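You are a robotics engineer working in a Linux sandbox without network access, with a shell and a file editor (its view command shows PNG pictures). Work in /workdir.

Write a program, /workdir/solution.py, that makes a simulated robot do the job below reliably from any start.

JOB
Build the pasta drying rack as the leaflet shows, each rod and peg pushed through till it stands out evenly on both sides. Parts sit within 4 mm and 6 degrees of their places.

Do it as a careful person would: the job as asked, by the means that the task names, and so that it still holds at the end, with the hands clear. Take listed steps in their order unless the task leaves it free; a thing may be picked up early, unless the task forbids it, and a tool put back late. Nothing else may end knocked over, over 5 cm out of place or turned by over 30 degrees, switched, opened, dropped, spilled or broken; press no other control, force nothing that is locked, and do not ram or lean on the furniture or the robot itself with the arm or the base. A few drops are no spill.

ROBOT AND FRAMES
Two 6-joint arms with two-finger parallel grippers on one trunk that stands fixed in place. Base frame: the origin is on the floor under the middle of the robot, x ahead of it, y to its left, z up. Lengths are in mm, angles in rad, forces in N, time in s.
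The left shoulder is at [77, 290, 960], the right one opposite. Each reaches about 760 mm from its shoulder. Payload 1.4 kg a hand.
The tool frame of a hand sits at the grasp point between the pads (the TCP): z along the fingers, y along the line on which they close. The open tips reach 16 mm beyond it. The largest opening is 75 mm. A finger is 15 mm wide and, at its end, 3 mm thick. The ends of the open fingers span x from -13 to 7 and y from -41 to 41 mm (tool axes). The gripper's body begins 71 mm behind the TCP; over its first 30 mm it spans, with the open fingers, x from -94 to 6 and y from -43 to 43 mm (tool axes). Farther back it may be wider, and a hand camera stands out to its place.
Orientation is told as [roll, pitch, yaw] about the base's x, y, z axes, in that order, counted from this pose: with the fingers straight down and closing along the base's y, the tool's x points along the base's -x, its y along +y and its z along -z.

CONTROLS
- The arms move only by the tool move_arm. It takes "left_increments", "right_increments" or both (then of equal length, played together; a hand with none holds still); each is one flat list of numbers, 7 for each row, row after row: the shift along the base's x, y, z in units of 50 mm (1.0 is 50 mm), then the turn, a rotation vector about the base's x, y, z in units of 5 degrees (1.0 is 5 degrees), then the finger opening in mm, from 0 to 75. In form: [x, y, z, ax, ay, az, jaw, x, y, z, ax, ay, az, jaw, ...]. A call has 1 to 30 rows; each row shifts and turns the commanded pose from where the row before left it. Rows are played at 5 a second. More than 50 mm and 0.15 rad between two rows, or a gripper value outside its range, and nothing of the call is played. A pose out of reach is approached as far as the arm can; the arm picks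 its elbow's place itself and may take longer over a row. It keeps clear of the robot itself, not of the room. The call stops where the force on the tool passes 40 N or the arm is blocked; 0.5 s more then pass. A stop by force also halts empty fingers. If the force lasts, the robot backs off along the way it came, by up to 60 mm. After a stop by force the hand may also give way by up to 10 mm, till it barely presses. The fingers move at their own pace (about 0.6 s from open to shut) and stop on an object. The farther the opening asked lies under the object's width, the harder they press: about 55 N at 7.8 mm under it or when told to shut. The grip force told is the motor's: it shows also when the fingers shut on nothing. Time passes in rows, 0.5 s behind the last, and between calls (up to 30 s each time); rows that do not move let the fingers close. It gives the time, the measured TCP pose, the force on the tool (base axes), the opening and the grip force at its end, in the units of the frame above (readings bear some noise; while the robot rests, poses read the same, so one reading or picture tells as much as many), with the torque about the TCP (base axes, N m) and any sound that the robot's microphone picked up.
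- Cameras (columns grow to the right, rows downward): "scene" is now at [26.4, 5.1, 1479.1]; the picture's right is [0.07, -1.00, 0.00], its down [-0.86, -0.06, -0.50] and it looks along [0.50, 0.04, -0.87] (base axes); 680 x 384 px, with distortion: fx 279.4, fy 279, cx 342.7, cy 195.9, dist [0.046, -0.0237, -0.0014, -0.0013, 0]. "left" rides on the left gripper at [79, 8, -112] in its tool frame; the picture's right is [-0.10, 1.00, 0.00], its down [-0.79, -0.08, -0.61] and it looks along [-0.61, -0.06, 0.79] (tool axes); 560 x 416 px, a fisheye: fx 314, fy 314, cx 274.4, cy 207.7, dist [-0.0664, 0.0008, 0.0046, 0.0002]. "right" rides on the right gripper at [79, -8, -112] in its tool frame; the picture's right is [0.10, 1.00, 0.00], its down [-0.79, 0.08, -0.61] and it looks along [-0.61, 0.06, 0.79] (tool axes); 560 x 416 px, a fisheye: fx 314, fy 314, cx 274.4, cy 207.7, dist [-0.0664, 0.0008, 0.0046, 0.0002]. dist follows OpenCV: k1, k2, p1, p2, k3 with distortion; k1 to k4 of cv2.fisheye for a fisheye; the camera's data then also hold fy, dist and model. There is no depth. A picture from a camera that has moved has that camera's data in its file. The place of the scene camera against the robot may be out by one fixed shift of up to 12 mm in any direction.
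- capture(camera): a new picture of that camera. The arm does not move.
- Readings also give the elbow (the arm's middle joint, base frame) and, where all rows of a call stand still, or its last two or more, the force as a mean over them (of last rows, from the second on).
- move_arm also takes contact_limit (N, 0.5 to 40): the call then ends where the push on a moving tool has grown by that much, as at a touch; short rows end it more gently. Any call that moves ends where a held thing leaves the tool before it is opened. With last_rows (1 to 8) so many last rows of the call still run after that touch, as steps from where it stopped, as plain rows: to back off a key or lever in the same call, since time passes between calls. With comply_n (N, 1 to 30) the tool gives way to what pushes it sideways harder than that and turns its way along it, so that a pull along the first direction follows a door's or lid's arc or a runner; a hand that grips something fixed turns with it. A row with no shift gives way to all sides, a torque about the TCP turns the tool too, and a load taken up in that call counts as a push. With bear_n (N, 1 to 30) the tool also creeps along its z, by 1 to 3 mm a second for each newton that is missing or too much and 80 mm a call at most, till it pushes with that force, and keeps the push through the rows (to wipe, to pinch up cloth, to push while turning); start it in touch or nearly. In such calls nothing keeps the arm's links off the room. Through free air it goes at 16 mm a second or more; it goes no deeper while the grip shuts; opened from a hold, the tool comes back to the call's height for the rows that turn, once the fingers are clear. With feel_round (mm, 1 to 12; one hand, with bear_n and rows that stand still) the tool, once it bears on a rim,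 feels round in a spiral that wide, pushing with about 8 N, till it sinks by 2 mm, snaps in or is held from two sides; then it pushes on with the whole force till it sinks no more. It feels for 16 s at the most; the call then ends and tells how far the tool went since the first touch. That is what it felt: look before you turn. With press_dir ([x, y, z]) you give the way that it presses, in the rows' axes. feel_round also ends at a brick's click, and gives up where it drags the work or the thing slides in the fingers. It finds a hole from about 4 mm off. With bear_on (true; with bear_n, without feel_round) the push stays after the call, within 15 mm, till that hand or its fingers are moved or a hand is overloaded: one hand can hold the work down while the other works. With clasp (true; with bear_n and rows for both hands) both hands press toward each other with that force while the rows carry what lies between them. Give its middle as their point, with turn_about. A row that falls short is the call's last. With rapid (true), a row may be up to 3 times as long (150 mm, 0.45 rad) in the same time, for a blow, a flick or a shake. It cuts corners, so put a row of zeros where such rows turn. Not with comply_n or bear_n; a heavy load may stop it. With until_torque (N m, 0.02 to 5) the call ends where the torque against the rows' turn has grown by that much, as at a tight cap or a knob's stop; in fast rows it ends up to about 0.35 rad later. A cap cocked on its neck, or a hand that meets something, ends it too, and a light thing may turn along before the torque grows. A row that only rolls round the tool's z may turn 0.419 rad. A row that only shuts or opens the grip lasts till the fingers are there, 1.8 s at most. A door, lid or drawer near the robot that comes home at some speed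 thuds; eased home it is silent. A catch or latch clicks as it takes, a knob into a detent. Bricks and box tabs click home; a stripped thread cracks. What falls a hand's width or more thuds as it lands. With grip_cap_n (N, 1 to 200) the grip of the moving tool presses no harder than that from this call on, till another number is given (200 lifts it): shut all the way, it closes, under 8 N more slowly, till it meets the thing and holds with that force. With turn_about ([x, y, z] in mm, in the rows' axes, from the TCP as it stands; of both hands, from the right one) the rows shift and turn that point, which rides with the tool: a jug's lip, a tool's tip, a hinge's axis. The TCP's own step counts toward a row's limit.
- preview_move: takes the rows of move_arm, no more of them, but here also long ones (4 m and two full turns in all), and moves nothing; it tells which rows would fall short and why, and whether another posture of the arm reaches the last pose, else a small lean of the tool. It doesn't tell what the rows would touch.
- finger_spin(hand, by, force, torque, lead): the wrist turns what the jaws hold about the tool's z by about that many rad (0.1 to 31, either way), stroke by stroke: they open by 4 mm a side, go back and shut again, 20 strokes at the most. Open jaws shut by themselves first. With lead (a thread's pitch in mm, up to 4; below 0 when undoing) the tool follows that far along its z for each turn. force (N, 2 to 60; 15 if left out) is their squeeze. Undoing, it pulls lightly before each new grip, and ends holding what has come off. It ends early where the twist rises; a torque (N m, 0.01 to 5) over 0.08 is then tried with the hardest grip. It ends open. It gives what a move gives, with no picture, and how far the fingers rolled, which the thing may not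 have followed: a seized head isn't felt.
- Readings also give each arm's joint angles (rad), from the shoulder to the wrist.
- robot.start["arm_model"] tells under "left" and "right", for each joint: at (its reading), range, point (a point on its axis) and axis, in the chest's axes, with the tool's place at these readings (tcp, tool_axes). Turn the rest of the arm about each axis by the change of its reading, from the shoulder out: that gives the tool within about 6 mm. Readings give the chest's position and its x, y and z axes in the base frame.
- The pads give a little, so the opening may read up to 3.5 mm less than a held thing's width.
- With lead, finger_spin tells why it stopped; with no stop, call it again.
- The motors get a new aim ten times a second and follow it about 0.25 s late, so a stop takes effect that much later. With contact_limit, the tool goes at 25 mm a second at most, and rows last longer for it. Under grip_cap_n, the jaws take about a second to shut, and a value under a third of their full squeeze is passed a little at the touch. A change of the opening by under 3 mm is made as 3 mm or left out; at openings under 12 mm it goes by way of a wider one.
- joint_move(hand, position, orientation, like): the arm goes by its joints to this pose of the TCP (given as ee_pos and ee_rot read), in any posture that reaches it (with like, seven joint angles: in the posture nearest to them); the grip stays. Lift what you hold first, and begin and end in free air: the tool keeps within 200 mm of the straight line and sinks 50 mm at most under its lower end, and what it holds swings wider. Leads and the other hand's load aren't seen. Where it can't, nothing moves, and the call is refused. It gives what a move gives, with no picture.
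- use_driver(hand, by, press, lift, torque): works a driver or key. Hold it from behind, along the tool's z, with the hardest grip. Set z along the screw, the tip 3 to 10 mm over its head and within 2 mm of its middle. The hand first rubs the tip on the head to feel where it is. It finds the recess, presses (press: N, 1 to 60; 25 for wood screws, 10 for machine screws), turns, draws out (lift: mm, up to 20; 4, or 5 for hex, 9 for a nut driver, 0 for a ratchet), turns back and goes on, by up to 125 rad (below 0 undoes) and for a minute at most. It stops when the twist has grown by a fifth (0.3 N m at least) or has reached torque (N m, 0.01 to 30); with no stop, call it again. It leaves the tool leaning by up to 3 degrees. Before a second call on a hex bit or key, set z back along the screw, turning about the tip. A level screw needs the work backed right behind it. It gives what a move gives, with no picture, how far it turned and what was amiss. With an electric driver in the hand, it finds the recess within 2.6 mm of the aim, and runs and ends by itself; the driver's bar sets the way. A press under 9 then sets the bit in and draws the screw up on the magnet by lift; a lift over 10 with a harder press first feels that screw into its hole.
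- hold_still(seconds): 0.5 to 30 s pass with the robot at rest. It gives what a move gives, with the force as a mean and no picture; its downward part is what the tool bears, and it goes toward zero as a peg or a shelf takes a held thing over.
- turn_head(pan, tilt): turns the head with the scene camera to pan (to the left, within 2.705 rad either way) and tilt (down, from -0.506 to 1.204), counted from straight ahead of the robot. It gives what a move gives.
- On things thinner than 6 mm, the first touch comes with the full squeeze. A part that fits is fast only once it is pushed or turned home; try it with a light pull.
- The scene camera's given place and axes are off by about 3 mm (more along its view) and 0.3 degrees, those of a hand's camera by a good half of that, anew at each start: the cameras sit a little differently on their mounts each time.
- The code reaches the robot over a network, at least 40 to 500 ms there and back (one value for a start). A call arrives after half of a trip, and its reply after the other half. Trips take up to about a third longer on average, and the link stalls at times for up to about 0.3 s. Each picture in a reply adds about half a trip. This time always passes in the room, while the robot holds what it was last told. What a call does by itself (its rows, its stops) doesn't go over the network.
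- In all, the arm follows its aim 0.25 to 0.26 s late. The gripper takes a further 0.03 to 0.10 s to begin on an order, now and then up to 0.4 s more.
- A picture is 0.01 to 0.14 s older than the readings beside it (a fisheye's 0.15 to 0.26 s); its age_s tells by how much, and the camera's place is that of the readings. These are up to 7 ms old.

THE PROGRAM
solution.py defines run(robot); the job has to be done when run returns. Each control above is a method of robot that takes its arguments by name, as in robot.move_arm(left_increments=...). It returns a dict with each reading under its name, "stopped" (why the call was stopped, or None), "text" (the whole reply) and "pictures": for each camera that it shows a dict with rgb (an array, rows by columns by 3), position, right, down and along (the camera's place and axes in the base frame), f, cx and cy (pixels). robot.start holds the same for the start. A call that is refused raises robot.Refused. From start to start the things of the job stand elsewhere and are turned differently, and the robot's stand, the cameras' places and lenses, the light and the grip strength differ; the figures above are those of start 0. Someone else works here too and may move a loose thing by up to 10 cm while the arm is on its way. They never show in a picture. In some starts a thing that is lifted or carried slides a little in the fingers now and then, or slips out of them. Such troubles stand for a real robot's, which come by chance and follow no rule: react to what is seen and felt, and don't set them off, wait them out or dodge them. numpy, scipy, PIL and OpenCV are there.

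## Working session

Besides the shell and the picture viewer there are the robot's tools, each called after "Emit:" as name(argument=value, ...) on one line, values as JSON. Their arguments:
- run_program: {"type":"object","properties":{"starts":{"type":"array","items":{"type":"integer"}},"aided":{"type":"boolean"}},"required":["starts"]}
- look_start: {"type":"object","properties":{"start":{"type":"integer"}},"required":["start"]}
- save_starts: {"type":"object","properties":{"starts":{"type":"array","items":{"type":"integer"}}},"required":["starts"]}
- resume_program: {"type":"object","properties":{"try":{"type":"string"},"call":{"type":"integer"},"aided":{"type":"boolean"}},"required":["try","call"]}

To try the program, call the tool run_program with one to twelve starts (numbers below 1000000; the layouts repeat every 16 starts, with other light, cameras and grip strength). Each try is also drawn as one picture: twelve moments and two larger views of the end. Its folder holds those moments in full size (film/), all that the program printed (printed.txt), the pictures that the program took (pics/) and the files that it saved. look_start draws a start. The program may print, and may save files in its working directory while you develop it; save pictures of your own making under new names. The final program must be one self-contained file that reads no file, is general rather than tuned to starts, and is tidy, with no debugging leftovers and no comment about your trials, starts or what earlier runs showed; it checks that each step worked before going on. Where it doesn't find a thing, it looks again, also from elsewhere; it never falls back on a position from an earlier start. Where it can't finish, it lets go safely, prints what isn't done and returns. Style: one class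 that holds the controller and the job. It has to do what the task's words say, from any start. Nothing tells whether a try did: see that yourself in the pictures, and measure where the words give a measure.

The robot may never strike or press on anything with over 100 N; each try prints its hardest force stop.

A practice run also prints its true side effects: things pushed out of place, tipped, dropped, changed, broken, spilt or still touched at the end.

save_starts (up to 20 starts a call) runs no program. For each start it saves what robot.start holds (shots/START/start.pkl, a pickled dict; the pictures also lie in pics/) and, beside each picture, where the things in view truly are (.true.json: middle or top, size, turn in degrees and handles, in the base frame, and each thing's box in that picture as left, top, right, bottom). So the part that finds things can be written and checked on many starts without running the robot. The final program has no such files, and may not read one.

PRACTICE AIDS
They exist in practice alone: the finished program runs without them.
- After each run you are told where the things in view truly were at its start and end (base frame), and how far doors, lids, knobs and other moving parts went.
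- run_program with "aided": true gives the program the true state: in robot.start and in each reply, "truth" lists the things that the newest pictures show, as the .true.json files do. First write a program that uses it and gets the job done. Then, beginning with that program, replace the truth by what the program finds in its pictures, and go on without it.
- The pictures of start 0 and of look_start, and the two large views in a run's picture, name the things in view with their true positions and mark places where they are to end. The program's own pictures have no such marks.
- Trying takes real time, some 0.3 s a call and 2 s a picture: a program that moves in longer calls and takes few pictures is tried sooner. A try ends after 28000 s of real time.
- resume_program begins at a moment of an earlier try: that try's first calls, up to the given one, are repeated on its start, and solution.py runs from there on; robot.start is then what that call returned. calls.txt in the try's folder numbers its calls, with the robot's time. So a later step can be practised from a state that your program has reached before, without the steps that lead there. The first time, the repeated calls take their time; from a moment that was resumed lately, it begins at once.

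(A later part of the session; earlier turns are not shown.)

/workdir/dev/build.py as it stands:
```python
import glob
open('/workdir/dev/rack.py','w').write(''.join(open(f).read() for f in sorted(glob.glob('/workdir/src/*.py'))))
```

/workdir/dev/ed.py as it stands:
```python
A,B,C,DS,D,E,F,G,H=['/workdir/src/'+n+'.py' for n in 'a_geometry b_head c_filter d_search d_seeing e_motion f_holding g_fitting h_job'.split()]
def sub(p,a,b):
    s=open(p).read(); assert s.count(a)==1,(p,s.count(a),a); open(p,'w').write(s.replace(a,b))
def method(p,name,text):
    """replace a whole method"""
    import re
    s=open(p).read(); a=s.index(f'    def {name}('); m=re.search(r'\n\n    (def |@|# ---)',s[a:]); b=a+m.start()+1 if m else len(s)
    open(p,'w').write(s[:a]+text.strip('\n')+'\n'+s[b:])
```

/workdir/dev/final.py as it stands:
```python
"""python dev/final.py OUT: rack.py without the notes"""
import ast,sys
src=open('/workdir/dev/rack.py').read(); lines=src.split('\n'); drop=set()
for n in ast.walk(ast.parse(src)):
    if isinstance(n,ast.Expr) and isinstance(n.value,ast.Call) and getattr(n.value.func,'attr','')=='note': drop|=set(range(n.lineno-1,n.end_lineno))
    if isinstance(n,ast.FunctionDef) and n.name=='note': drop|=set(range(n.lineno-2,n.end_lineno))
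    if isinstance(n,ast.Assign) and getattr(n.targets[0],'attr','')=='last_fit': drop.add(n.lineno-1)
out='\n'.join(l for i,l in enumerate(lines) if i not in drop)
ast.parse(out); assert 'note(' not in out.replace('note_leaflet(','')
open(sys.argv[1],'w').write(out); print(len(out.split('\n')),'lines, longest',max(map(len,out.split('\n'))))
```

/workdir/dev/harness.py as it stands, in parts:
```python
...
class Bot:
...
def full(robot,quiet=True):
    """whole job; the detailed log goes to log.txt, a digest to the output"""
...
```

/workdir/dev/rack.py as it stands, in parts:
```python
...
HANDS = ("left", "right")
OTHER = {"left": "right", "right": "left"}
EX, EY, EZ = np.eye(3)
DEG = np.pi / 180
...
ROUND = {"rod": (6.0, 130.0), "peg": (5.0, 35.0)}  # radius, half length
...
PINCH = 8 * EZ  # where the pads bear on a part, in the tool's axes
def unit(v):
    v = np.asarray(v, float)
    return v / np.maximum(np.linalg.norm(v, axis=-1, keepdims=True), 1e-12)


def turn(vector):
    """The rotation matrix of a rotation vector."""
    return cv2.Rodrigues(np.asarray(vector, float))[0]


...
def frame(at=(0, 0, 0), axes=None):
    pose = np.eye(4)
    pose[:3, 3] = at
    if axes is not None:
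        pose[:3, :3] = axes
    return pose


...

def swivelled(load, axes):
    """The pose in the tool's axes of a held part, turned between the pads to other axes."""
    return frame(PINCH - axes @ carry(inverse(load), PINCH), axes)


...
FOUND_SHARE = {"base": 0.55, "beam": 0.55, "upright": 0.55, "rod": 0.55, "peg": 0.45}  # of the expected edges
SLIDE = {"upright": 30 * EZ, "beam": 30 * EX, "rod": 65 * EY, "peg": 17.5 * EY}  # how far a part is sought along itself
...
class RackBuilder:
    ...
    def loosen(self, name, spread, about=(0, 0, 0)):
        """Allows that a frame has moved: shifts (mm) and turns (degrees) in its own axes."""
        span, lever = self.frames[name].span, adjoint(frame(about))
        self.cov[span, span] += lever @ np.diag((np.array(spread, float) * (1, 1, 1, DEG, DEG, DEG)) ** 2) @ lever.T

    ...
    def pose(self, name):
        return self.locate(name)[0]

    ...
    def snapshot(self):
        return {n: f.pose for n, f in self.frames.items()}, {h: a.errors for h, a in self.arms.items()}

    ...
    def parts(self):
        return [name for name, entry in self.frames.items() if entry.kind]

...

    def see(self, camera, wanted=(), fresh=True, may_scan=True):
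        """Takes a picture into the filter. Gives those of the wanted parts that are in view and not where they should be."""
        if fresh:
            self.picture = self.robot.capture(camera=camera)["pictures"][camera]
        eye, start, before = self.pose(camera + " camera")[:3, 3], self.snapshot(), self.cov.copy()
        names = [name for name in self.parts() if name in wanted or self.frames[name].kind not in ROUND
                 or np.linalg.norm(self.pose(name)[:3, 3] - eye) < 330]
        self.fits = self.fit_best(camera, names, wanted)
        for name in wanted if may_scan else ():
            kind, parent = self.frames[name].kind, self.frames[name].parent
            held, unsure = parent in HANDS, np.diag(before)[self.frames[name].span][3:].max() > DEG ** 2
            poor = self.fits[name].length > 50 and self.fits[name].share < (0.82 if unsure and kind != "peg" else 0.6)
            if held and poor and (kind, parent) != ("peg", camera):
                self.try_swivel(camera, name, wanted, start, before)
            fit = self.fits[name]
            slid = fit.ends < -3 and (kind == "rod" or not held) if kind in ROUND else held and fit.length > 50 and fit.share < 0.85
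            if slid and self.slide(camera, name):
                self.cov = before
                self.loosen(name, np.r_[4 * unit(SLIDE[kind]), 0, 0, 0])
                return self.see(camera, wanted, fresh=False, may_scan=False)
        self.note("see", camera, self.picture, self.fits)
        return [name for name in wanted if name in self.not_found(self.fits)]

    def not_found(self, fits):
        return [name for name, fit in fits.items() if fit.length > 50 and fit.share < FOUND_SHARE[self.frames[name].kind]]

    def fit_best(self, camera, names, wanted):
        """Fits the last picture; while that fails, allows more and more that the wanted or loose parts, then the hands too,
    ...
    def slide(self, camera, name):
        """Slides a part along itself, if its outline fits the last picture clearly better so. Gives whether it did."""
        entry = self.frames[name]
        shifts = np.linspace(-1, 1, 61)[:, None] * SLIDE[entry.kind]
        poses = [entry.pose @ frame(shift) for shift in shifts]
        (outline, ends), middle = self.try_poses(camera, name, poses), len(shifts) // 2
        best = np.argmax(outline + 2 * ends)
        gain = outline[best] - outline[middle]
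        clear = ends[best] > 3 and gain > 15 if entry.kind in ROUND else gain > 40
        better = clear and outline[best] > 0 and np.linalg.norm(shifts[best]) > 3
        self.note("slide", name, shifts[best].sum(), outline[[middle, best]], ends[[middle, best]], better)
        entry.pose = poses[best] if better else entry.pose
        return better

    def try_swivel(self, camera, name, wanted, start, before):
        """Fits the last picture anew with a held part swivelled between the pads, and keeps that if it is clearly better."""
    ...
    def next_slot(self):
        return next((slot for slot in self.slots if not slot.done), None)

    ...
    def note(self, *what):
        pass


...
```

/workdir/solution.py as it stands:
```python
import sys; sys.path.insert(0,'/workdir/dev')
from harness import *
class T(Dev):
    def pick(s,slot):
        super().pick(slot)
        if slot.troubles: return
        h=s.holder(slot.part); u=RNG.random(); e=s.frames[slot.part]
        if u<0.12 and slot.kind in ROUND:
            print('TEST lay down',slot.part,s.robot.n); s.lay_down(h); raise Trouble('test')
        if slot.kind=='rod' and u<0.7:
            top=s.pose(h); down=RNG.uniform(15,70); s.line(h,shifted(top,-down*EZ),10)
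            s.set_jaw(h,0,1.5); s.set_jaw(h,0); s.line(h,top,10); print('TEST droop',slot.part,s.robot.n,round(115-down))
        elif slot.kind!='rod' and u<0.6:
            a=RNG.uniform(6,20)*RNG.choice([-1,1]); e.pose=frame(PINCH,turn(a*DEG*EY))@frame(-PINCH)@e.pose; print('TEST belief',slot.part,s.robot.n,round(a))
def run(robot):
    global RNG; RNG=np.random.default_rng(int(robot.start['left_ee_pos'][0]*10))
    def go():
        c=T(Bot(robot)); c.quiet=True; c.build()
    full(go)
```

```bash
cd /workdir/dev; export OMP_NUM_THREADS=1 OPENBLAS_NUM_THREADS=1; python - <<'E'
from ed import *
method(D,'see','''
    def see(self, camera, wanted=(), fresh=True, may_scan=True):
        """Takes a picture into the filter. Gives those of the wanted parts that are in view and not where they should be."""
        if fresh:
            self.picture = self.robot.capture(camera=camera)["pictures"][camera]
        eye, start, before = self.pose(camera + " camera")[:3, 3], self.snapshot(), self.cov.copy()
        names = [name for name in self.parts() if name in wanted or self.frames[name].kind not in ROUND
                 or np.linalg.norm(self.pose(name)[:3, 3] - eye) < 330]
        self.fits = self.fit_best(camera, names, wanted)
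        for name in wanted if may_scan else ():
            entry = self.frames[name]
            held, watched, small = entry.parent in HANDS, entry.parent == OTHER[camera], entry.kind == "peg"
            unsure = np.diag(before)[entry.span][3:].max() > DEG ** 2
            if (watched or held and not small) and misfit(self.fits[name], 0.82 if unsure and not small else 0.6):
                self.try_swivel(camera, name, wanted, start, before)
            ends_off = self.fits[name].ends < -3 and not (held and small)
            if (ends_off if entry.kind in ROUND else watched and misfit(self.fits[name], 0.85)) and self.slide(camera, name):
                self.cov = before
                self.loosen(name, np.r_[4 * unit(SLIDE[entry.kind]), 0, 0, 0])
                return self.see(camera, wanted, fresh=False, may_scan=False)
        self.note("see", camera, self.picture, self.fits)
        return [name for name in wanted if name in self.not_found(self.fits)]
''')
sub(D,'''if fit.length > 50 and fit.share < FOUND_SHARE[self.frames[name].kind]]''','''if misfit(fit, FOUND_SHARE[self.frames[name].kind])]''')
sub(D,'else gain > 40','else gain > 70')
sub(A,'''def swivelled(load, axes):''','''def misfit(match, share):
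    """Whether enough of a part should be in view, and less than a share of that was found."""
    return match.length > 50 and match.share < share


def swivelled(load, axes):''')
E
python build.py; grep -n 'self.see("scene"\|\.see(' rack.py | cut -c1-140
cat > sol_swivel.py <<'E'
import sys; sys.path.insert(0,'/workdir/dev')
from harness import *
class T(Dev):
    def wrong(s,slot):
        e=s.frames[slot.part]; u=RNG.random()
        if u<0.25:
            a=RNG.uniform(5,15)*RNG.choice([-1,1]); e.pose=frame(PINCH,turn(a*DEG*EY))@frame(-PINCH)@e.pose; print('TEST swivel',slot.part,s.robot.n,round(a))
        elif u<0.6:
            a=RNG.uniform(3,8 if slot.kind=='peg' else 14)*RNG.choice([-1,1]); e.pose=e.pose@frame(a*unit(SLIDE[slot.kind])); print('TEST slide',slot.part,s.robot.n,round(a))
    def pick(s,slot):
        super().pick(slot)
        if not slot.troubles and slot.kind!='rod': s.wrong(slot)
    def hand_over(s,*a):
        super().hand_over(*a)
        if not s.next_slot().troubles and RNG.random()<0.7: s.wrong(s.next_slot())
    def build(s):
        s.slots=s.slots[:6]; super().build()
def run(robot):
    global RNG; RNG=np.random.default_rng(int(robot.start['left_ee_pos'][0]*10)+1)
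    def go():
        c=T(Bot(robot)); c.quiet=True; c.build()
    full(go)
E
cp sol_swivel.py ../solution.py; cp -r ../src ../src_057
```

```text
1001:                self.see(hand)
1010:            lost = self.see(hand, near) if hand else []
1034:                return self.see(camera, wanted, fresh=False, may_scan=False)
1116:        if self.see(camera, [name]):
1193:        return self.see(hand, pair)
1682:        lost = [self.see(camera, [slot.part, *self.hosts(slot)]) for camera in (OTHER[hand], hand)]
1685:        if lost[0] and self.see(OTHER[hand], lost[0]):
1760:        if self.see(hand, [slot.part]):
1836:            lost = self.look(hand, [name, hosts[0]]) if attempt > 1 else self.see(hand, [name, *hosts])
1863:                self.see(hand, [slot.part])
```

Emit:
run_program(starts=[226,235,236,237,238,239,240,241])

```text
start 226: the program ran to its end; ended at 761 s after 350 calls; force stops 0; side effects: none; picture: runs/057_start226/film.png
truly, at the start (base frame, mm): rack base middle [409.0, -81.0, 751.0], turned 94.0 degrees; top beam middle [435.0, 73.0, 754.0], turned -93.0 degrees; upright middle [387.0, 165.0, 751.0], turned 6.0 degrees; locking peg middle [527.0, -302.0, 761.0], turned -86.0 degrees; upright middle [376.0, 271.0, 751.0], turned 8.0 degrees; locking peg middle [567.0, -300.0, 761.0], turned -86.0 degrees; drying rod middle [282.0, -412.0, 762.0], turned -89.0 degrees; drying rod middle [320.0, -411.0, 762.0], turned -89.0 degrees; drying rod middle [358.0, -411.0, 762.0], turned -89.0 degrees; drying rod middle [396.0, -410.0, 762.0], turned -89.0 degrees; drying rod middle [434.0, -409.0, 762.0], turned -89.0 degrees; rod rest middle [358.0, -411.0, 751.0], turned -89.0 degrees
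truly, at the end (base frame, mm): rack base middle [409.0, -81.0, 751.0], turned 94.0 degrees; top beam middle [409.0, -81.0, 946.0], turned -86.0 degrees; upright middle [297.0, -89.0, 864.0], turned -86.0 degrees; locking peg middle [521.0, -71.0, 966.0], turned -87.0 degrees; upright middle [521.0, -73.0, 864.0], turned -86.0 degrees; locking peg middle [298.0, -89.0, 966.0], turned -86.0 degrees; drying rod middle [484.0, -76.0, 945.0], turned -86.0 degrees; drying rod middle [320.0, -411.0, 762.0], turned -89.0 degrees; drying rod middle [358.0, -411.0, 762.0], turned -89.0 degrees; drying rod middle [396.0, -410.0, 762.0], turned -89.0 degrees; drying rod middle [434.0, -409.0, 762.0], turned -89.0 degrees; rod rest middle [358.0, -411.0, 751.0], turned -89.0 degrees; peg rest middle [546.0, -301.0, 750.0], turned -87.0 degrees
TEST swivel upright 1 70 8
TEST slide beam 119 -4
TEST slide peg 1 226 7
The rack is built.
real 553 s

start 235: the program ran to its end; ended at 1031 s after 410 calls; force stops 0; side effects: none; picture: runs/057_start235/film.png
truly, at the start (base frame, mm): rack base middle [518.0, 61.0, 751.0], turned -86.0 degrees; top beam middle [554.0, 258.0, 754.0], turned -91.0 degrees; upright middle [565.0, 324.0, 751.0], turned 1.0 degrees; locking peg middle [610.0, -112.0, 761.0], turned -89.0 degrees; upright middle [642.0, 428.0, 751.0], turned 24.0 degrees; locking peg middle [650.0, -112.0, 761.0], turned -89.0 degrees; drying rod middle [357.0, -168.0, 762.0], turned -94.0 degrees; drying rod middle [395.0, -171.0, 762.0], turned -94.0 degrees; drying rod middle [433.0, -173.0, 762.0], turned -94.0 degrees; drying rod middle [471.0, -176.0, 762.0], turned -94.0 degrees; drying rod middle [509.0, -179.0, 762.0], turned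 -94.0 degrees; rod rest middle [433.0, -173.0, 751.0], turned -94.0 degrees
truly, at the end (base frame, mm): rack base middle [518.0, 61.0, 751.0], turned -86.0 degrees; top beam middle [518.0, 61.0, 946.0], turned -86.0 degrees; upright middle [630.0, 68.0, 864.0], turned -86.0 degrees; locking peg middle [630.0, 67.0, 966.0], turned -87.0 degrees; upright middle [406.0, 54.0, 864.0], turned -86.0 degrees; locking peg middle [407.0, 52.0, 966.0], turned -86.0 degrees; drying rod middle [594.0, 67.0, 945.0], turned -86.0 degrees; drying rod middle [395.0, -171.0, 762.0], turned -94.0 degrees; drying rod middle [433.0, -173.0, 762.0], turned -94.0 degrees; drying rod middle [471.0, -176.0, 762.0], turned -94.0 degrees; drying rod middle [509.0, -179.0, 762.0], turned -94.0 degrees; rod rest middle [433.0, -173.0, 751.0], turned -94.0 degrees
TEST swivel upright 0 27 -6
TEST swivel upright 1 76 -7
Trouble: the beam cannot be seen in the expected place.
TEST slide peg 1 251 4
Trouble: cannot see how far the peg 0 has gone in.
The rack is built.
real 691 s

start 236: the program ran to its end; ended at 796 s after 388 calls; force stops 0; side effects: none; picture: runs/057_start236/film.png
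truly, at the start (base frame, mm): rack base middle [444.0, -52.0, 751.0], turned 108.0 degrees; top beam middle [424.0, 123.0, 754.0], turned -93.0 degrees; upright middle [488.0, 208.0, 751.0], turned -7.0 degrees; locking peg middle [546.0, -302.0, 761.0], turned -66.0 degrees; upright middle [413.0, 321.0, 751.0], turned 19.0 degrees; locking peg middle [582.0, -286.0, 761.0], turned -66.0 degrees; drying rod middle [312.0, -333.0, 762.0], turned -105.0 degrees; drying rod middle [349.0, -343.0, 762.0], turned -105.0 degrees; drying rod middle [386.0, -353.0, 762.0], turned -105.0 degrees; drying rod middle [422.0, -362.0, 762.0], turned -105.0 degrees; drying rod middle [459.0, -372.0, 762.0], turned -105.0 degrees; rod rest middle [386.0, -353.0, 751.0], turned -105.0 degrees
truly, at the end (base frame, mm): rack base middle [444.0, -52.0, 751.0], turned 107.0 degrees; top beam middle [444.0, -52.0, 946.0], turned -72.0 degrees; upright middle [337.0, -85.0, 864.0], turned -72.0 degrees; locking peg middle [550.0, -16.0, 966.0], turned 108.0 degrees; upright middle [551.0, -18.0, 864.0], turned -72.0 degrees; locking peg middle [337.0, -85.0, 966.0], turned 108.0 degrees; drying rod middle [515.0, -26.0, 946.0], turned -73.0 degrees; drying rod middle [349.0, -343.0, 762.0], turned -105.0 degrees; drying rod middle [386.0, -353.0, 762.0], turned -105.0 degrees; drying rod middle [422.0, -362.0, 762.0], turned -105.0 degrees; drying rod middle [459.0, -372.0, 762.0], turned -105.0 degrees; rod rest middle [386.0, -353.0, 751.0], turned -105.0 degrees; peg rest middle [565.0, -294.0, 750.0], turned -65.0 degrees
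TEST slide beam 117 7
TEST slide peg 0 163 8
TEST slide peg 1 270 -6
The rack is built.
real 603 s

start 237: the program ran to its end; ended at 1227 s after 498 calls; force stops 0; side effects: none; picture: runs/057_start237/film.png
truly, at the start (base frame, mm): rack base middle [582.0, -12.0, 751.0], turned 88.0 degrees; top beam middle [599.0, 158.0, 754.0], turned -76.0 degrees; upright middle [549.0, 269.0, 751.0], turned 1.0 degrees; locking peg middle [656.0, -194.0, 761.0], turned -89.0 degrees; upright middle [538.0, 353.0, 751.0], turned -3.0 degrees; locking peg middle [696.0, -193.0, 761.0], turned -89.0 degrees; drying rod middle [402.0, -238.0, 762.0], turned -98.0 degrees; drying rod middle [440.0, -243.0, 762.0], turned -98.0 degrees; drying rod middle [477.0, -248.0, 762.0], turned -98.0 degrees; drying rod middle [515.0, -254.0, 762.0], turned -98.0 degrees; drying rod middle [553.0, -259.0, 762.0], turned -98.0 degrees; rod rest middle [477.0, -248.0, 751.0], turned -98.0 degrees
truly, at the end (base frame, mm): rack base middle [579.0, 0.0, 751.0], turned 83.0 degrees; top beam middle [579.0, 0.0, 946.0], turned -97.0 degrees; upright middle [468.0, 13.0, 864.0], turned -97.0 degrees; locking peg middle [690.0, -14.0, 966.0], turned -97.0 degrees; upright middle [690.0, -14.0, 864.0], turned -97.0 degrees; locking peg middle [469.0, 14.0, 966.0], turned -97.0 degrees; drying rod middle [654.0, -10.0, 945.0], turned -97.0 degrees; drying rod middle [440.0, -243.0, 762.0], turned -98.0 degrees; drying rod middle [477.0, -248.0, 762.0], turned -98.0 degrees; drying rod middle [515.0, -254.0, 762.0], turned -98.0 degrees; drying rod middle [552.0, -259.0, 762.0], turned -98.0 degrees; rod rest middle [477.0, -248.0, 751.0], turned -98.0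 degrees
TEST swivel upright 1 29 11
TEST swivel upright 1 40 -14
TEST swivel upright 0 101 9
[134] STOPPED move_arm stopped in row 9 (left hand): the held thing left the tool; the commanded pose is now the measured one
Trouble: the beam slipped out of the fingers.
TEST slide peg 0 211 5
TEST swivel peg 1 278 -11
Trouble: the peg 1 shoves the rack.
The rack is built.
real 898 s

start 238: the program ran to its end; ended at 1087 s after 459 calls; force stops 0; side effects: none; picture: runs/057_start238/film.png
truly, at the start (base frame, mm): rack base middle [428.0, 59.0, 751.0], turned 86.0 degrees; top beam middle [447.0, 182.0, 754.0], turned 89.0 degrees; upright middle [426.0, 304.0, 751.0], turned -23.0 degrees; locking peg middle [554.0, -97.0, 761.0], turned -71.0 degrees; upright middle [495.0, 460.0, 751.0], turned 0.0 degrees; locking peg middle [592.0, -84.0, 761.0], turned -71.0 degrees; drying rod middle [326.0, -218.0, 762.0], turned -91.0 degrees; drying rod middle [364.0, -219.0, 762.0], turned -91.0 degrees; drying rod middle [402.0, -219.0, 762.0], turned -91.0 degrees; drying rod middle [440.0, -219.0, 762.0], turned -91.0 degrees; drying rod middle [478.0, -220.0, 762.0], turned -91.0 degrees; rod rest middle [402.0, -219.0, 751.0], turned -91.0 degrees; peg rest middle [573.0, -91.0, 750.0], turned -71.0 degrees
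truly, at the end (base frame, mm): rack base middle [433.0, 61.0, 751.0], turned 87.0 degrees; top beam middle [433.0, 61.0, 946.0], turned 87.0 degrees; upright middle [545.0, 55.0, 864.0], turned -93.0 degrees; locking peg middle [546.0, 55.0, 966.0], turned -92.0 degrees; upright middle [321.0, 66.0, 864.0], turned -93.0 degrees; locking peg middle [321.0, 65.0, 966.0], turned -93.0 degrees; drying rod middle [509.0, 56.0, 945.0], turned -93.0 degrees; drying rod middle [364.0, -218.0, 762.0], turned -91.0 degrees; drying rod middle [402.0, -219.0, 762.0], turned -91.0 degrees; drying rod middle [440.0, -219.0, 762.0], turned -91.0 degrees; drying rod middle [478.0, -220.0, 762.0], turned -91.0 degrees; rod rest middle [402.0, -219.0, 751.0], turned -91.0 degrees
Trouble: the upright 0 cannot be seen in the expected place.
TEST slide upright 1 93 6
TEST slide beam 163 -13
TEST slide peg 0 210 -8
The rack is built.
real 816 s

start 239: the program ran to its end; ended at 987 s after 491 calls; force stops 0; side effects: none; picture: runs/057_start239/film.png
truly, at the start (base frame, mm): rack base middle [546.0, 90.0, 751.0], turned -94.0 degrees; top beam middle [504.0, 240.0, 754.0], turned -79.0 degrees; upright middle [500.0, 329.0, 751.0], turned -3.0 degrees; locking peg middle [633.0, -61.0, 761.0], turned -92.0 degrees; upright middle [510.0, 476.0, 751.0], turned -2.0 degrees; locking peg middle [673.0, -62.0, 761.0], turned -92.0 degrees; drying rod middle [382.0, -212.0, 762.0], turned -83.0 degrees; drying rod middle [420.0, -207.0, 762.0], turned -83.0 degrees; drying rod middle [457.0, -202.0, 762.0], turned -83.0 degrees; drying rod middle [495.0, -197.0, 762.0], turned -83.0 degrees; drying rod middle [533.0, -193.0, 762.0], turned -83.0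 degrees; rod rest middle [457.0, -202.0, 751.0], turned -83.0 degrees
truly, at the end (base frame, mm): rack base middle [546.0, 90.0, 751.0], turned -93.0 degrees; top beam middle [547.0, 90.0, 946.0], turned 86.0 degrees; upright middle [658.0, 83.0, 864.0], turned -94.0 degrees; locking peg middle [658.0, 84.0, 966.0], turned -95.0 degrees; upright middle [435.0, 97.0, 864.0], turned -94.0 degrees; locking peg middle [435.0, 97.0, 966.0], turned -96.0 degrees; drying rod middle [622.0, 85.0, 945.0], turned -93.0 degrees; drying rod middle [420.0, -207.0, 762.0], turned -83.0 degrees; drying rod middle [457.0, -202.0, 762.0], turned -83.0 degrees; drying rod middle [495.0, -197.0, 762.0], turned -83.0 degrees; drying rod middle [533.0, -193.0, 762.0], turned -83.0 degrees; rod rest middle [457.0, -202.0, 751.0], turned -83.0 degrees
TEST swivel upright 1 27 6
TEST slide upright 1 39 3
TEST swivel beam 125 -11
TEST swivel peg 1 340 14
The rack is built.
real 787 s

start 240: the program ran to its end; ended at 1151 s after 489 calls; force stops 0; side effects: none; picture: runs/057_start240/film.png
truly, at the start (base frame, mm): rack base middle [559.0, 46.0, 751.0], turned -95.0 degrees; top beam middle [587.0, 208.0, 754.0], turned -92.0 degrees; upright middle [537.0, 305.0, 751.0], turned 6.0 degrees; locking peg middle [613.0, -128.0, 761.0], turned -89.0 degrees; upright middle [534.0, 408.0, 751.0], turned 20.0 degrees; locking peg middle [653.0, -128.0, 761.0], turned -89.0 degrees; drying rod middle [356.0, -257.0, 762.0], turned -93.0 degrees; drying rod middle [394.0, -259.0, 762.0], turned -93.0 degrees; drying rod middle [432.0, -261.0, 762.0], turned -93.0 degrees; drying rod middle [470.0, -263.0, 762.0], turned -93.0 degrees; drying rod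 middle [508.0, -265.0, 762.0], turned -93.0 degrees; rod rest middle [432.0, -261.0, 751.0], turned -93.0 degrees
truly, at the end (base frame, mm): rack base middle [559.0, 46.0, 751.0], turned -95.0 degrees; top beam middle [559.0, 46.0, 946.0], turned -95.0 degrees; upright middle [447.0, 56.0, 864.0], turned -95.0 degrees; locking peg middle [670.0, 38.0, 966.0], turned -94.0 degrees; upright middle [671.0, 37.0, 864.0], turned -95.0 degrees; locking peg middle [448.0, 55.0, 966.0], turned -95.0 degrees; drying rod middle [635.0, 42.0, 945.0], turned -95.0 degrees; drying rod middle [394.0, -259.0, 762.0], turned -93.0 degrees; drying rod middle [432.0, -261.0, 762.0], turned -93.0 degrees; drying rod middle [470.0, -263.0, 762.0], turned -93.0 degrees; drying rod middle [508.0, -265.0, 762.0], turned -93.0 degrees; rod rest middle [432.0, -261.0, 751.0], turned -93.0 degrees
TEST slide upright 1 28 10
TEST swivel upright 0 82 15
TEST slide beam 136 11
TEST swivel peg 0 182 -7
Trouble: the peg 0 does not go into its hole.
The rack is built.
real 831 s

start 241: the program ran to its end; ended at 892 s after 362 calls; force stops 0; side effects: none; picture: runs/057_start241/film.png
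truly, at the start (base frame, mm): rack base middle [517.0, -121.0, 751.0], turned -104.0 degrees; top beam middle [450.0, 41.0, 754.0], turned 92.0 degrees; upright middle [502.0, 140.0, 751.0], turned 10.0 degrees; locking peg middle [619.0, -314.0, 761.0], turned -89.0 degrees; upright middle [507.0, 271.0, 751.0], turned -16.0 degrees; locking peg middle [659.0, -313.0, 761.0], turned -89.0 degrees; drying rod middle [334.0, -431.0, 762.0], turned -80.0 degrees; drying rod middle [372.0, -424.0, 762.0], turned -80.0 degrees; drying rod middle [409.0, -417.0, 762.0], turned -80.0 degrees; drying rod middle [447.0, -411.0, 762.0], turned -80.0 degrees; drying rod middle [484.0, -404.0, 762.0], turned -80.0 degrees; rod rest middle [409.0, -417.0, 751.0], turned -80.0 degrees; peg rest middle [639.0, -314.0, 750.0], turned -89.0 degrees
truly, at the end (base frame, mm): rack base middle [517.0, -121.0, 751.0], turned -104.0 degrees; top beam middle [517.0, -121.0, 946.0], turned 76.0 degrees; upright middle [626.0, -148.0, 864.0], turned -103.0 degrees; locking peg middle [626.0, -147.0, 966.0], turned -103.0 degrees; upright middle [408.0, -95.0, 864.0], turned -104.0 degrees; locking peg middle [408.0, -96.0, 966.0], turned -103.0 degrees; drying rod middle [591.0, -139.0, 946.0], turned -104.0 degrees; drying rod middle [372.0, -424.0, 762.0], turned -80.0 degrees; drying rod middle [409.0, -417.0, 762.0], turned -80.0 degrees; drying rod middle [447.0, -411.0, 762.0], turned -80.0 degrees; drying rod middle [484.0, -404.0, 762.0], turned -80.0 degrees; rod rest middle [409.0, -417.0, 751.0], turned -80.0 degrees
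TEST swivel upright 1 32 -15
TEST slide peg 0 185 -8
The rack is built.
real 603 s
```

```bash
cd /workdir/dev; export OMP_NUM_THREADS=1 OPENBLAS_NUM_THREADS=1; python build.py; python final.py /workdir/solution.py; cp ../solution.py final_058.py; python - <<'E'
import ast,re,collections
src=open('/workdir/solution.py').read(); t=ast.parse(src)
names=collections.Counter(re.findall(r'[A-Za-z_]\w*',src))
for n in ast.walk(t):
    if isinstance(n,(ast.FunctionDef,ast.ClassDef)) and names[n.name]<2 and n.name not in('run','__init__'): print('unused def',n.name)
    if isinstance(n,ast.FunctionDef):
        st={x.id for x in ast.walk(n) if isinstance(x,ast.Name) and isinstance(x.ctx,ast.Store)}|{a.arg for a in n.args.args}
        ld={x.id for x in ast.walk(n) if isinstance(x,ast.Name) and isinstance(x.ctx,ast.Load)}
        if st-ld-{'_','self'}: print(n.name,'unused',st-ld-{'_','self'})
for n in t.body:
    if isinstance(n,ast.Assign):
        for x in ast.walk(n):
            if isinstance(x,ast.Name) and isinstance(x.ctx,ast.Store) and names[x.id]<2: print('unused const',x.id)
    if isinstance(n,(ast.Import,ast.ImportFrom)):
        for a in n.names:
            if names[a.asname or a.name]<2: print('unused import',a.name)
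print(re.findall(r'open\(|pickle|truth|import os|import sys',src))
E
```

```text
2001 lines, longest 137
[]
```

Emit:
run_program(starts=[300,301,302,303,304,305,306,307,308,309,310,311])

```text
start 300: the program ran to its end; ended at 1301 s after 639 calls; force stops 0; side effects: none; picture: runs/058_start300/film.png
truly, at the start (base frame, mm): rack base middle [444.0, -52.0, 751.0], turned 108.0 degrees; top beam middle [424.0, 123.0, 754.0], turned -93.0 degrees; upright middle [488.0, 208.0, 751.0], turned -7.0 degrees; locking peg middle [546.0, -302.0, 761.0], turned -66.0 degrees; upright middle [413.0, 321.0, 751.0], turned 19.0 degrees; locking peg middle [582.0, -286.0, 761.0], turned -66.0 degrees; drying rod middle [312.0, -333.0, 762.0], turned -105.0 degrees; drying rod middle [349.0, -343.0, 762.0], turned -105.0 degrees; drying rod middle [386.0, -353.0, 762.0], turned -105.0 degrees; drying rod middle [422.0, -362.0, 762.0], turned -105.0 degrees; drying rod middle [459.0, -372.0, 762.0], turned -105.0 degrees; rod rest middle [386.0, -353.0, 751.0], turned -105.0 degrees; peg rest middle [564.0, -294.0, 750.0], turned -66.0 degrees
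truly, at the end (base frame, mm): rack base middle [444.0, -52.0, 751.0], turned 107.0 degrees; top beam middle [443.0, -52.0, 946.0], turned -73.0 degrees; upright middle [337.0, -85.0, 864.0], turned -73.0 degrees; locking peg middle [551.0, -17.0, 966.0], turned 108.0 degrees; upright middle [551.0, -18.0, 864.0], turned -73.0 degrees; locking peg middle [337.0, -85.0, 966.0], turned 108.0 degrees; drying rod middle [516.0, -29.0, 945.0], turned -73.0 degrees; drying rod middle [480.0, -41.0, 945.0], turned -73.0 degrees; drying rod middle [443.0, -53.0, 945.0], turned -73.0 degrees; drying rod middle [370.0, -74.0, 945.0], turned -73.0 degrees; drying rod middle [407.0, -63.0, 945.0], turned -73.0 degrees; rod rest middle [389.0, -352.0, 751.0], turned -104.0 degrees; peg rest middle [565.0, -294.0, 750.0], turned -66.0 degrees
Trouble: the rod 4 slipped out of the fingers.
The rack is built.

start 301: the program ran to its end; ended at 1585 s after 646 calls; force stops 0; side effects: none; picture: runs/058_start301/film.png
truly, at the start (base frame, mm): rack base middle [582.0, -12.0, 751.0], turned 88.0 degrees; top beam middle [599.0, 158.0, 754.0], turned -76.0 degrees; upright middle [549.0, 269.0, 751.0], turned 1.0 degrees; locking peg middle [656.0, -194.0, 761.0], turned -89.0 degrees; upright middle [538.0, 353.0, 751.0], turned -3.0 degrees; locking peg middle [696.0, -193.0, 761.0], turned -89.0 degrees; drying rod middle [402.0, -238.0, 762.0], turned -98.0 degrees; drying rod middle [440.0, -243.0, 762.0], turned -98.0 degrees; drying rod middle [477.0, -248.0, 762.0], turned -98.0 degrees; drying rod middle [515.0, -254.0, 762.0], turned -98.0 degrees; drying rod middle [553.0, -259.0, 762.0], turned -98.0 degrees; rod rest middle [477.0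, -248.0, 751.0], turned -98.0 degrees
truly, at the end (base frame, mm): rack base middle [582.0, -12.0, 751.0], turned 88.0 degrees; top beam middle [582.0, -11.0, 946.0], turned 88.0 degrees; upright middle [470.0, -8.0, 864.0], turned -92.0 degrees; locking peg middle [694.0, -16.0, 966.0], turned -92.0 degrees; upright middle [694.0, -15.0, 864.0], turned -92.0 degrees; locking peg middle [469.0, -9.0, 966.0], turned -92.0 degrees; drying rod middle [658.0, -14.0, 945.0], turned -92.0 degrees; drying rod middle [619.0, -13.0, 945.0], turned -92.0 degrees; drying rod middle [582.0, -10.0, 945.0], turned -92.0 degrees; drying rod middle [544.0, -10.0, 945.0], turned -92.0 degrees; drying rod middle [506.0, -8.0, 945.0], turned -92.0 degrees; rod rest middle [476.0, -248.0, 751.0], turned -98.0 degrees
The rack is built.

start 302: the program ran to its end; ended at 1310 s after 653 calls; force stops 0; side effects: none; picture: runs/058_start302/film.png
truly, at the start (base frame, mm): rack base middle [428.0, 59.0, 751.0], turned 86.0 degrees; top beam middle [447.0, 182.0, 754.0], turned 89.0 degrees; upright middle [426.0, 304.0, 751.0], turned -23.0 degrees; locking peg middle [554.0, -97.0, 761.0], turned -71.0 degrees; upright middle [495.0, 460.0, 751.0], turned 0.0 degrees; locking peg middle [592.0, -84.0, 761.0], turned -71.0 degrees; drying rod middle [326.0, -218.0, 762.0], turned -91.0 degrees; drying rod middle [364.0, -219.0, 762.0], turned -91.0 degrees; drying rod middle [402.0, -219.0, 762.0], turned -91.0 degrees; drying rod middle [440.0, -219.0, 762.0], turned -91.0 degrees; drying rod middle [478.0, -220.0, 762.0], turned -91.0 degrees; rod rest middle [402.0, -219.0, 751.0], turned -91.0 degrees; peg rest middle [573.0, -91.0, 750.0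], turned -71.0 degrees
truly, at the end (base frame, mm): rack base middle [428.0, 59.0, 751.0], turned 86.0 degrees; top beam middle [429.0, 60.0, 946.0], turned 86.0 degrees; upright middle [540.0, 52.0, 864.0], turned -94.0 degrees; locking peg middle [540.0, 53.0, 966.0], turned -94.0 degrees; upright middle [317.0, 67.0, 864.0], turned -94.0 degrees; locking peg middle [317.0, 67.0, 966.0], turned -94.0 degrees; drying rod middle [504.0, 54.0, 945.0], turned -94.0 degrees; drying rod middle [467.0, 56.0, 945.0], turned -94.0 degrees; drying rod middle [429.0, 61.0, 945.0], turned -94.0 degrees; drying rod middle [391.0, 63.0, 945.0], turned -94.0 degrees; drying rod middle [353.0, 65.0, 945.0], turned -94.0 degrees; rod rest middle [401.0, -219.0, 751.0], turned -91.0 degrees
Trouble: the left arm did not get to its goal.
The rack is built.

start 303: the program ran to its end; ended at 1265 s after 637 calls; force stops 0; side effects: none; picture: runs/058_start303/film.png
truly, at the start (base frame, mm): rack base middle [546.0, 90.0, 751.0], turned -94.0 degrees; top beam middle [504.0, 240.0, 754.0], turned -79.0 degrees; upright middle [500.0, 329.0, 751.0], turned -3.0 degrees; locking peg middle [633.0, -61.0, 761.0], turned -92.0 degrees; upright middle [510.0, 476.0, 751.0], turned -2.0 degrees; locking peg middle [673.0, -62.0, 761.0], turned -92.0 degrees; drying rod middle [382.0, -212.0, 762.0], turned -83.0 degrees; drying rod middle [420.0, -207.0, 762.0], turned -83.0 degrees; drying rod middle [457.0, -202.0, 762.0], turned -83.0 degrees; drying rod middle [495.0, -197.0, 762.0], turned -83.0 degrees; drying rod middle [533.0, -193.0, 762.0], turned -83.0 degrees; rod rest middle [457.0, -202.0, 751.0], turned -83.0 degrees
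truly, at the end (base frame, mm): rack base middle [546.0, 90.0, 751.0], turned -94.0 degrees; top beam middle [547.0, 91.0, 946.0], turned -94.0 degrees; upright middle [658.0, 84.0, 864.0], turned -93.0 degrees; locking peg middle [658.0, 84.0, 966.0], turned -96.0 degrees; upright middle [434.0, 97.0, 864.0], turned -93.0 degrees; locking peg middle [435.0, 96.0, 966.0], turned -93.0 degrees; drying rod middle [623.0, 87.0, 945.0], turned -94.0 degrees; drying rod middle [584.0, 89.0, 945.0], turned -93.0 degrees; drying rod middle [546.0, 90.0, 945.0], turned -94.0 degrees; drying rod middle [509.0, 92.0, 945.0], turned -94.0 degrees; drying rod middle [471.0, 95.0, 945.0], turned -94.0 degrees; rod rest middle [457.0, -202.0, 751.0], turned -83.0 degrees
Trouble: the left arm was stopped on its way.
Trouble: the beam cannot be seen in the expected place.
The rack is built.

start 304: the program ran to its end; ended at 1458 s after 711 calls; force stops 0; side effects: none; picture: runs/058_start304/film.png
truly, at the start (base frame, mm): rack base middle [559.0, 46.0, 751.0], turned -95.0 degrees; top beam middle [587.0, 208.0, 754.0], turned -92.0 degrees; upright middle [537.0, 305.0, 751.0], turned 6.0 degrees; locking peg middle [613.0, -128.0, 761.0], turned -89.0 degrees; upright middle [534.0, 408.0, 751.0], turned 20.0 degrees; locking peg middle [653.0, -128.0, 761.0], turned -89.0 degrees; drying rod middle [356.0, -257.0, 762.0], turned -93.0 degrees; drying rod middle [394.0, -259.0, 762.0], turned -93.0 degrees; drying rod middle [432.0, -261.0, 762.0], turned -93.0 degrees; drying rod middle [470.0, -263.0, 762.0], turned -93.0 degrees; drying rod middle [508.0, -265.0, 762.0], turned -93.0 degrees; rod rest middle [432.0, -261.0, 751.0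], turned -93.0 degrees
truly, at the end (base frame, mm): rack base middle [559.0, 46.0, 751.0], turned -95.0 degrees; top beam middle [559.0, 47.0, 946.0], turned -95.0 degrees; upright middle [447.0, 56.0, 864.0], turned -95.0 degrees; locking peg middle [670.0, 36.0, 966.0], turned -94.0 degrees; upright middle [671.0, 38.0, 864.0], turned -95.0 degrees; locking peg middle [447.0, 53.0, 966.0], turned -94.0 degrees; drying rod middle [635.0, 42.0, 945.0], turned -95.0 degrees; drying rod middle [597.0, 45.0, 945.0], turned -94.0 degrees; drying rod middle [559.0, 47.0, 945.0], turned -95.0 degrees; drying rod middle [522.0, 51.0, 945.0], turned -95.0 degrees; drying rod middle [484.0, 54.0, 946.0], turned -94.0 degrees; rod rest middle [432.0, -261.0, 751.0], turned -93.0 degrees
Trouble: the rod 1 cannot be seen in the expected place.
The rack is built.

start 305: the program ran to its end; ended at 1199 s after 584 calls; force stops 0; side effects: none; picture: runs/058_start305/film.png
truly, at the start (base frame, mm): rack base middle [517.0, -121.0, 751.0], turned -104.0 degrees; top beam middle [450.0, 41.0, 754.0], turned 92.0 degrees; upright middle [502.0, 140.0, 751.0], turned 10.0 degrees; locking peg middle [619.0, -314.0, 761.0], turned -89.0 degrees; upright middle [507.0, 271.0, 751.0], turned -16.0 degrees; locking peg middle [659.0, -313.0, 761.0], turned -89.0 degrees; drying rod middle [334.0, -431.0, 762.0], turned -80.0 degrees; drying rod middle [372.0, -424.0, 762.0], turned -80.0 degrees; drying rod middle [409.0, -417.0, 762.0], turned -80.0 degrees; drying rod middle [447.0, -411.0, 762.0], turned -80.0 degrees; drying rod middle [484.0, -404.0, 762.0], turned -80.0 degrees; rod rest middle [409.0, -417.0, 751.0], turned -80.0 degrees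; peg rest middle [639.0, -314.0, 750.0], turned -89.0 degrees
truly, at the end (base frame, mm): rack base middle [517.0, -121.0, 751.0], turned -104.0 degrees; top beam middle [517.0, -121.0, 946.0], turned 76.0 degrees; upright middle [626.0, -148.0, 864.0], turned -104.0 degrees; locking peg middle [626.0, -149.0, 966.0], turned -103.0 degrees; upright middle [408.0, -94.0, 864.0], turned -104.0 degrees; locking peg middle [409.0, -93.0, 966.0], turned -105.0 degrees; drying rod middle [591.0, -140.0, 945.0], turned -104.0 degrees; drying rod middle [554.0, -130.0, 945.0], turned -104.0 degrees; drying rod middle [517.0, -120.0, 945.0], turned 76.0 degrees; drying rod middle [481.0, -111.0, 945.0], turned 76.0 degrees; drying rod middle [443.0, -103.0, 945.0], turned 76.0 degrees; rod rest middle [409.0, -417.0, 751.0], turned -80.0 degrees
The rack is built.

start 306: the program ran to its end; ended at 2082 s after 924 calls; force stops 0; side effects: none; picture: runs/058_start306/film.png
truly, at the start (base frame, mm): rack base middle [409.0, -81.0, 751.0], turned 94.0 degrees; top beam middle [435.0, 73.0, 754.0], turned -93.0 degrees; upright middle [387.0, 165.0, 751.0], turned 6.0 degrees; locking peg middle [527.0, -302.0, 761.0], turned -86.0 degrees; upright middle [376.0, 271.0, 751.0], turned 8.0 degrees; locking peg middle [567.0, -300.0, 761.0], turned -86.0 degrees; drying rod middle [282.0, -412.0, 762.0], turned -89.0 degrees; drying rod middle [320.0, -411.0, 762.0], turned -89.0 degrees; drying rod middle [358.0, -411.0, 762.0], turned -89.0 degrees; drying rod middle [396.0, -410.0, 762.0], turned -89.0 degrees; drying rod middle [434.0, -409.0, 762.0], turned -89.0 degrees; rod rest middle [358.0, -411.0, 751.0], turned -89.0 degrees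; peg rest middle [547.0, -301.0, 750.0], turned -86.0 degrees
truly, at the end (base frame, mm): rack base middle [410.0, -83.0, 751.0], turned 95.0 degrees; top beam middle [411.0, -84.0, 946.0], turned -85.0 degrees; upright middle [299.0, -93.0, 864.0], turned -85.0 degrees; locking peg middle [299.0, -93.0, 966.0], turned -85.0 degrees; upright middle [522.0, -74.0, 864.0], turned -85.0 degrees; locking peg middle [522.0, -74.0, 966.0], turned -85.0 degrees; drying rod middle [486.0, -77.0, 945.0], turned -86.0 degrees; drying rod middle [448.0, -81.0, 945.0], turned -85.0 degrees; drying rod middle [335.0, -92.0, 946.0], turned 95.0 degrees; drying rod middle [373.0, -86.0, 945.0], turned -85.0 degrees; drying rod middle [411.0, -84.0, 945.0], turned -85.0 degrees; rod rest middle [358.0, -413.0, 751.0], turned -89.0 degrees; peg rest middle [547.0, -301.0, 750.0], turned -87.0 degrees
Trouble: the peg 0 cannot be taken.
Trouble: the peg 0 cannot be taken.
Trouble: the peg 0 cannot be seen in the expected place.
Trouble: the peg 1 cannot be seen in the expected place.
Trouble: the peg 1 cannot be seen in the expected place.
Trouble: the peg 1 cannot be seen in the expected place.
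Trouble: the rod 4 cannot be seen in the expected place.
Trouble: the rod 1 cannot be seen in the expected place.
Trouble: the rod 3 cannot be reached.
The rack is built.

start 307: the program ran to its end; ended at 1250 s after 650 calls; force stops 0; side effects: none; picture: runs/058_start307/film.png
truly, at the start (base frame, mm): rack base middle [421.0, 91.0, 751.0], turned -113.0 degrees; top beam middle [381.0, 265.0, 754.0], turned -91.0 degrees; upright middle [466.0, 364.0, 751.0], turned 3.0 degrees; locking peg middle [533.0, -134.0, 761.0], turned -93.0 degrees; upright middle [455.0, 431.0, 751.0], turned 4.0 degrees; locking peg middle [573.0, -137.0, 761.0], turned -93.0 degrees; drying rod middle [279.0, -211.0, 762.0], turned -99.0 degrees; drying rod middle [316.0, -217.0, 762.0], turned -99.0 degrees; drying rod middle [354.0, -223.0, 762.0], turned -99.0 degrees; drying rod middle [391.0, -229.0, 762.0], turned -99.0 degrees; drying rod middle [429.0, -236.0, 762.0], turned -99.0 degrees; rod rest middle [354.0, -223.0, 751.0], turned -99.0 degrees; peg rest middle [553.0, -135.0, 750.0], turned -93.0 degrees; leaflet middle [771.0, 193.0, 873.0], turned -81.0 degrees
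truly, at the end (base frame, mm): rack base middle [421.0, 91.0, 751.0], turned -113.0 degrees; top beam middle [421.0, 92.0, 946.0], turned -113.0 degrees; upright middle [318.0, 135.0, 864.0], turned -113.0 degrees; locking peg middle [524.0, 47.0, 966.0], turned -113.0 degrees; upright middle [525.0, 48.0, 864.0], turned -113.0 degrees; locking peg middle [319.0, 135.0, 966.0], turned -113.0 degrees; drying rod middle [491.0, 62.0, 945.0], turned -113.0 degrees; drying rod middle [458.0, 78.0, 945.0], turned -113.0 degrees; drying rod middle [421.0, 91.0, 945.0], turned -113.0 degrees; drying rod middle [387.0, 107.0, 945.0], turned -113.0 degrees; drying rod middle [352.0, 122.0, 945.0], turned -113.0 degrees; rod rest middle [354.0, -223.0, 751.0], turned -99.0 degrees
The rack is built.

start 308: the program ran to its end; ended at 1279 s after 649 calls; force stops 0; side effects: none; picture: runs/058_start308/film.png
truly, at the start (base frame, mm): rack base middle [479.0, 59.0, 751.0], turned -78.0 degrees; top beam middle [591.0, 211.0, 754.0], turned -96.0 degrees; upright middle [563.0, 310.0, 751.0], turned -4.0 degrees; locking peg middle [638.0, -107.0, 761.0], turned -87.0 degrees; upright middle [455.0, 428.0, 751.0], turned -1.0 degrees; locking peg middle [678.0, -105.0, 761.0], turned -87.0 degrees; drying rod middle [387.0, -254.0, 762.0], turned -98.0 degrees; drying rod middle [424.0, -259.0, 762.0], turned -98.0 degrees; drying rod middle [462.0, -265.0, 762.0], turned -98.0 degrees; drying rod middle [499.0, -270.0, 762.0], turned -98.0 degrees; drying rod middle [537.0, -275.0, 762.0], turned -98.0 degrees; rod rest middle [462.0, -265.0, 751.0], turned -98.0 degrees
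truly, at the end (base frame, mm): rack base middle [479.0, 59.0, 751.0], turned -78.0 degrees; top beam middle [479.0, 59.0, 946.0], turned -78.0 degrees; upright middle [589.0, 82.0, 864.0], turned -78.0 degrees; locking peg middle [589.0, 82.0, 966.0], turned -76.0 degrees; upright middle [369.0, 36.0, 864.0], turned -78.0 degrees; locking peg middle [369.0, 35.0, 966.0], turned -78.0 degrees; drying rod middle [553.0, 74.0, 945.0], turned -78.0 degrees; drying rod middle [517.0, 67.0, 945.0], turned -78.0 degrees; drying rod middle [479.0, 59.0, 945.0], turned -78.0 degrees; drying rod middle [442.0, 52.0, 945.0], turned -78.0 degrees; drying rod middle [405.0, 43.0, 945.0], turned -78.0 degrees; rod rest middle [461.0, -265.0, 751.0], turned -98.0 degrees
Trouble: the left arm was stopped on its way.
Trouble: the upright 1 cannot be seen in the expected place.
The rack is built.

start 309: the program ran to its end; ended at 1265 s after 666 calls; force stops 0; side effects: none; picture: runs/058_start309/film.png
truly, at the start (base frame, mm): rack base middle [450.0, -25.0, 751.0], turned -70.0 degrees; top beam middle [357.0, 165.0, 754.0], turned -94.0 degrees; upright middle [381.0, 241.0, 751.0], turned 2.0 degrees; locking peg middle [545.0, -218.0, 761.0], turned -96.0 degrees; upright middle [400.0, 306.0, 751.0], turned 4.0 degrees; locking peg middle [585.0, -222.0, 761.0], turned -96.0 degrees; drying rod middle [301.0, -338.0, 762.0], turned -90.0 degrees; drying rod middle [339.0, -338.0, 762.0], turned -90.0 degrees; drying rod middle [377.0, -338.0, 762.0], turned -90.0 degrees; drying rod middle [415.0, -338.0, 762.0], turned -90.0 degrees; drying rod middle [453.0, -337.0, 762.0], turned -90.0 degrees; rod rest middle [377.0, -338.0,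 751.0], turned -90.0 degrees; peg rest middle [565.0, -220.0, 750.0], turned -96.0 degrees
truly, at the end (base frame, mm): rack base middle [446.0, -31.0, 751.0], turned -74.0 degrees; top beam middle [446.0, -30.0, 946.0], turned -74.0 degrees; upright middle [554.0, 1.0, 864.0], turned -74.0 degrees; locking peg middle [554.0, 0.0, 966.0], turned -74.0 degrees; upright middle [339.0, -62.0, 864.0], turned -74.0 degrees; locking peg middle [339.0, -63.0, 966.0], turned -72.0 degrees; drying rod middle [519.0, -11.0, 945.0], turned -74.0 degrees; drying rod middle [483.0, -21.0, 945.0], turned -74.0 degrees; drying rod middle [446.0, -32.0, 945.0], turned -74.0 degrees; drying rod middle [410.0, -41.0, 945.0], turned -74.0 degrees; drying rod middle [374.0, -52.0, 946.0], turned -73.0 degrees; rod rest middle [377.0, -338.0, 751.0], turned -90.0 degrees
Trouble: the upright 1 cannot be seen in the expected place.
Trouble: cannot see how far the peg 1 has gone in.
The rack is built.

start 310: the program ran to its end; ended at 1184 s after 587 calls; force stops 0; side effects: none; picture: runs/058_start310/film.png
truly, at the start (base frame, mm): rack base middle [557.0, -41.0, 751.0], turned 104.0 degrees; top beam middle [509.0, 122.0, 754.0], turned -81.0 degrees; upright middle [528.0, 214.0, 751.0], turned 5.0 degrees; locking peg middle [639.0, -253.0, 761.0], turned -97.0 degrees; upright middle [544.0, 313.0, 751.0], turned -11.0 degrees; locking peg middle [678.0, -257.0, 761.0], turned -97.0 degrees; drying rod middle [416.0, -336.0, 762.0], turned -92.0 degrees; drying rod middle [454.0, -337.0, 762.0], turned -92.0 degrees; drying rod middle [492.0, -339.0, 762.0], turned -92.0 degrees; drying rod middle [529.0, -340.0, 762.0], turned -92.0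 degrees; drying rod middle [567.0, -341.0, 762.0], turned -92.0 degrees; rod rest middle [492.0, -339.0, 751.0], turned -92.0 degrees
truly, at the end (base frame, mm): rack base middle [557.0, -41.0, 751.0], turned 104.0 degrees; top beam middle [557.0, -41.0, 946.0], turned -76.0 degrees; upright middle [666.0, -14.0, 864.0], turned -76.0 degrees; locking peg middle [665.0, -14.0, 966.0], turned -76.0 degrees; upright middle [448.0, -68.0, 864.0], turned -76.0 degrees; locking peg middle [449.0, -69.0, 966.0], turned -76.0 degrees; drying rod middle [631.0, -25.0, 945.0], turned -76.0 degrees; drying rod middle [594.0, -34.0, 945.0], turned -76.0 degrees; drying rod middle [556.0, -40.0, 945.0], turned -76.0 degrees; drying rod middle [520.0, -52.0, 945.0], turned -76.0 degrees; drying rod middle [484.0, -60.0, 945.0], turned -76.0 degrees; rod rest middle [491.0, -339.0, 751.0], turned -92.0 degrees
The rack is built.

start 311: the program ran to its end; ended at 1206 s after 611 calls; force stops 0; side effects: none; picture: runs/058_start311/film.png
truly, at the start (base frame, mm): rack base middle [507.0, -36.0, 751.0], turned 77.0 degrees; top beam middle [448.0, 150.0, 754.0], turned -98.0 degrees; upright middle [388.0, 225.0, 751.0], turned 2.0 degrees; locking peg middle [603.0, -208.0, 761.0], turned -127.0 degrees; upright middle [448.0, 381.0, 751.0], turned 36.0 degrees; locking peg middle [635.0, -233.0, 761.0], turned -127.0 degrees; drying rod middle [329.0, -322.0, 762.0], turned -77.0 degrees; drying rod middle [366.0, -314.0, 762.0], turned -77.0 degrees; drying rod middle [403.0, -305.0, 762.0], turned -77.0 degrees; drying rod middle [440.0, -297.0, 762.0], turned -77.0 degrees; drying rod middle [477.0, -288.0, 762.0], turned -77.0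 degrees; rod rest middle [403.0, -305.0, 751.0], turned -77.0 degrees; peg rest middle [619.0, -221.0, 750.0], turned -127.0 degrees
truly, at the end (base frame, mm): rack base middle [507.0, -36.0, 751.0], turned 77.0 degrees; top beam middle [507.0, -36.0, 946.0], turned -103.0 degrees; upright middle [617.0, -61.0, 864.0], turned -103.0 degrees; locking peg middle [617.0, -60.0, 966.0], turned -103.0 degrees; upright middle [398.0, -11.0, 864.0], turned -103.0 degrees; locking peg middle [398.0, -12.0, 966.0], turned -103.0 degrees; drying rod middle [582.0, -52.0, 945.0], turned -103.0 degrees; drying rod middle [544.0, -44.0, 945.0], turned -103.0 degrees; drying rod middle [507.0, -35.0, 945.0], turned -103.0 degrees; drying rod middle [434.0, -18.0, 946.0], turned -103.0 degrees; drying rod middle [471.0, -28.0, 946.0], turned 77.0 degrees; rod rest middle [401.0, -305.0, 751.0], turned -77.0 degrees
Trouble: the rod 2 slipped out of the fingers.
The rack is built.
```

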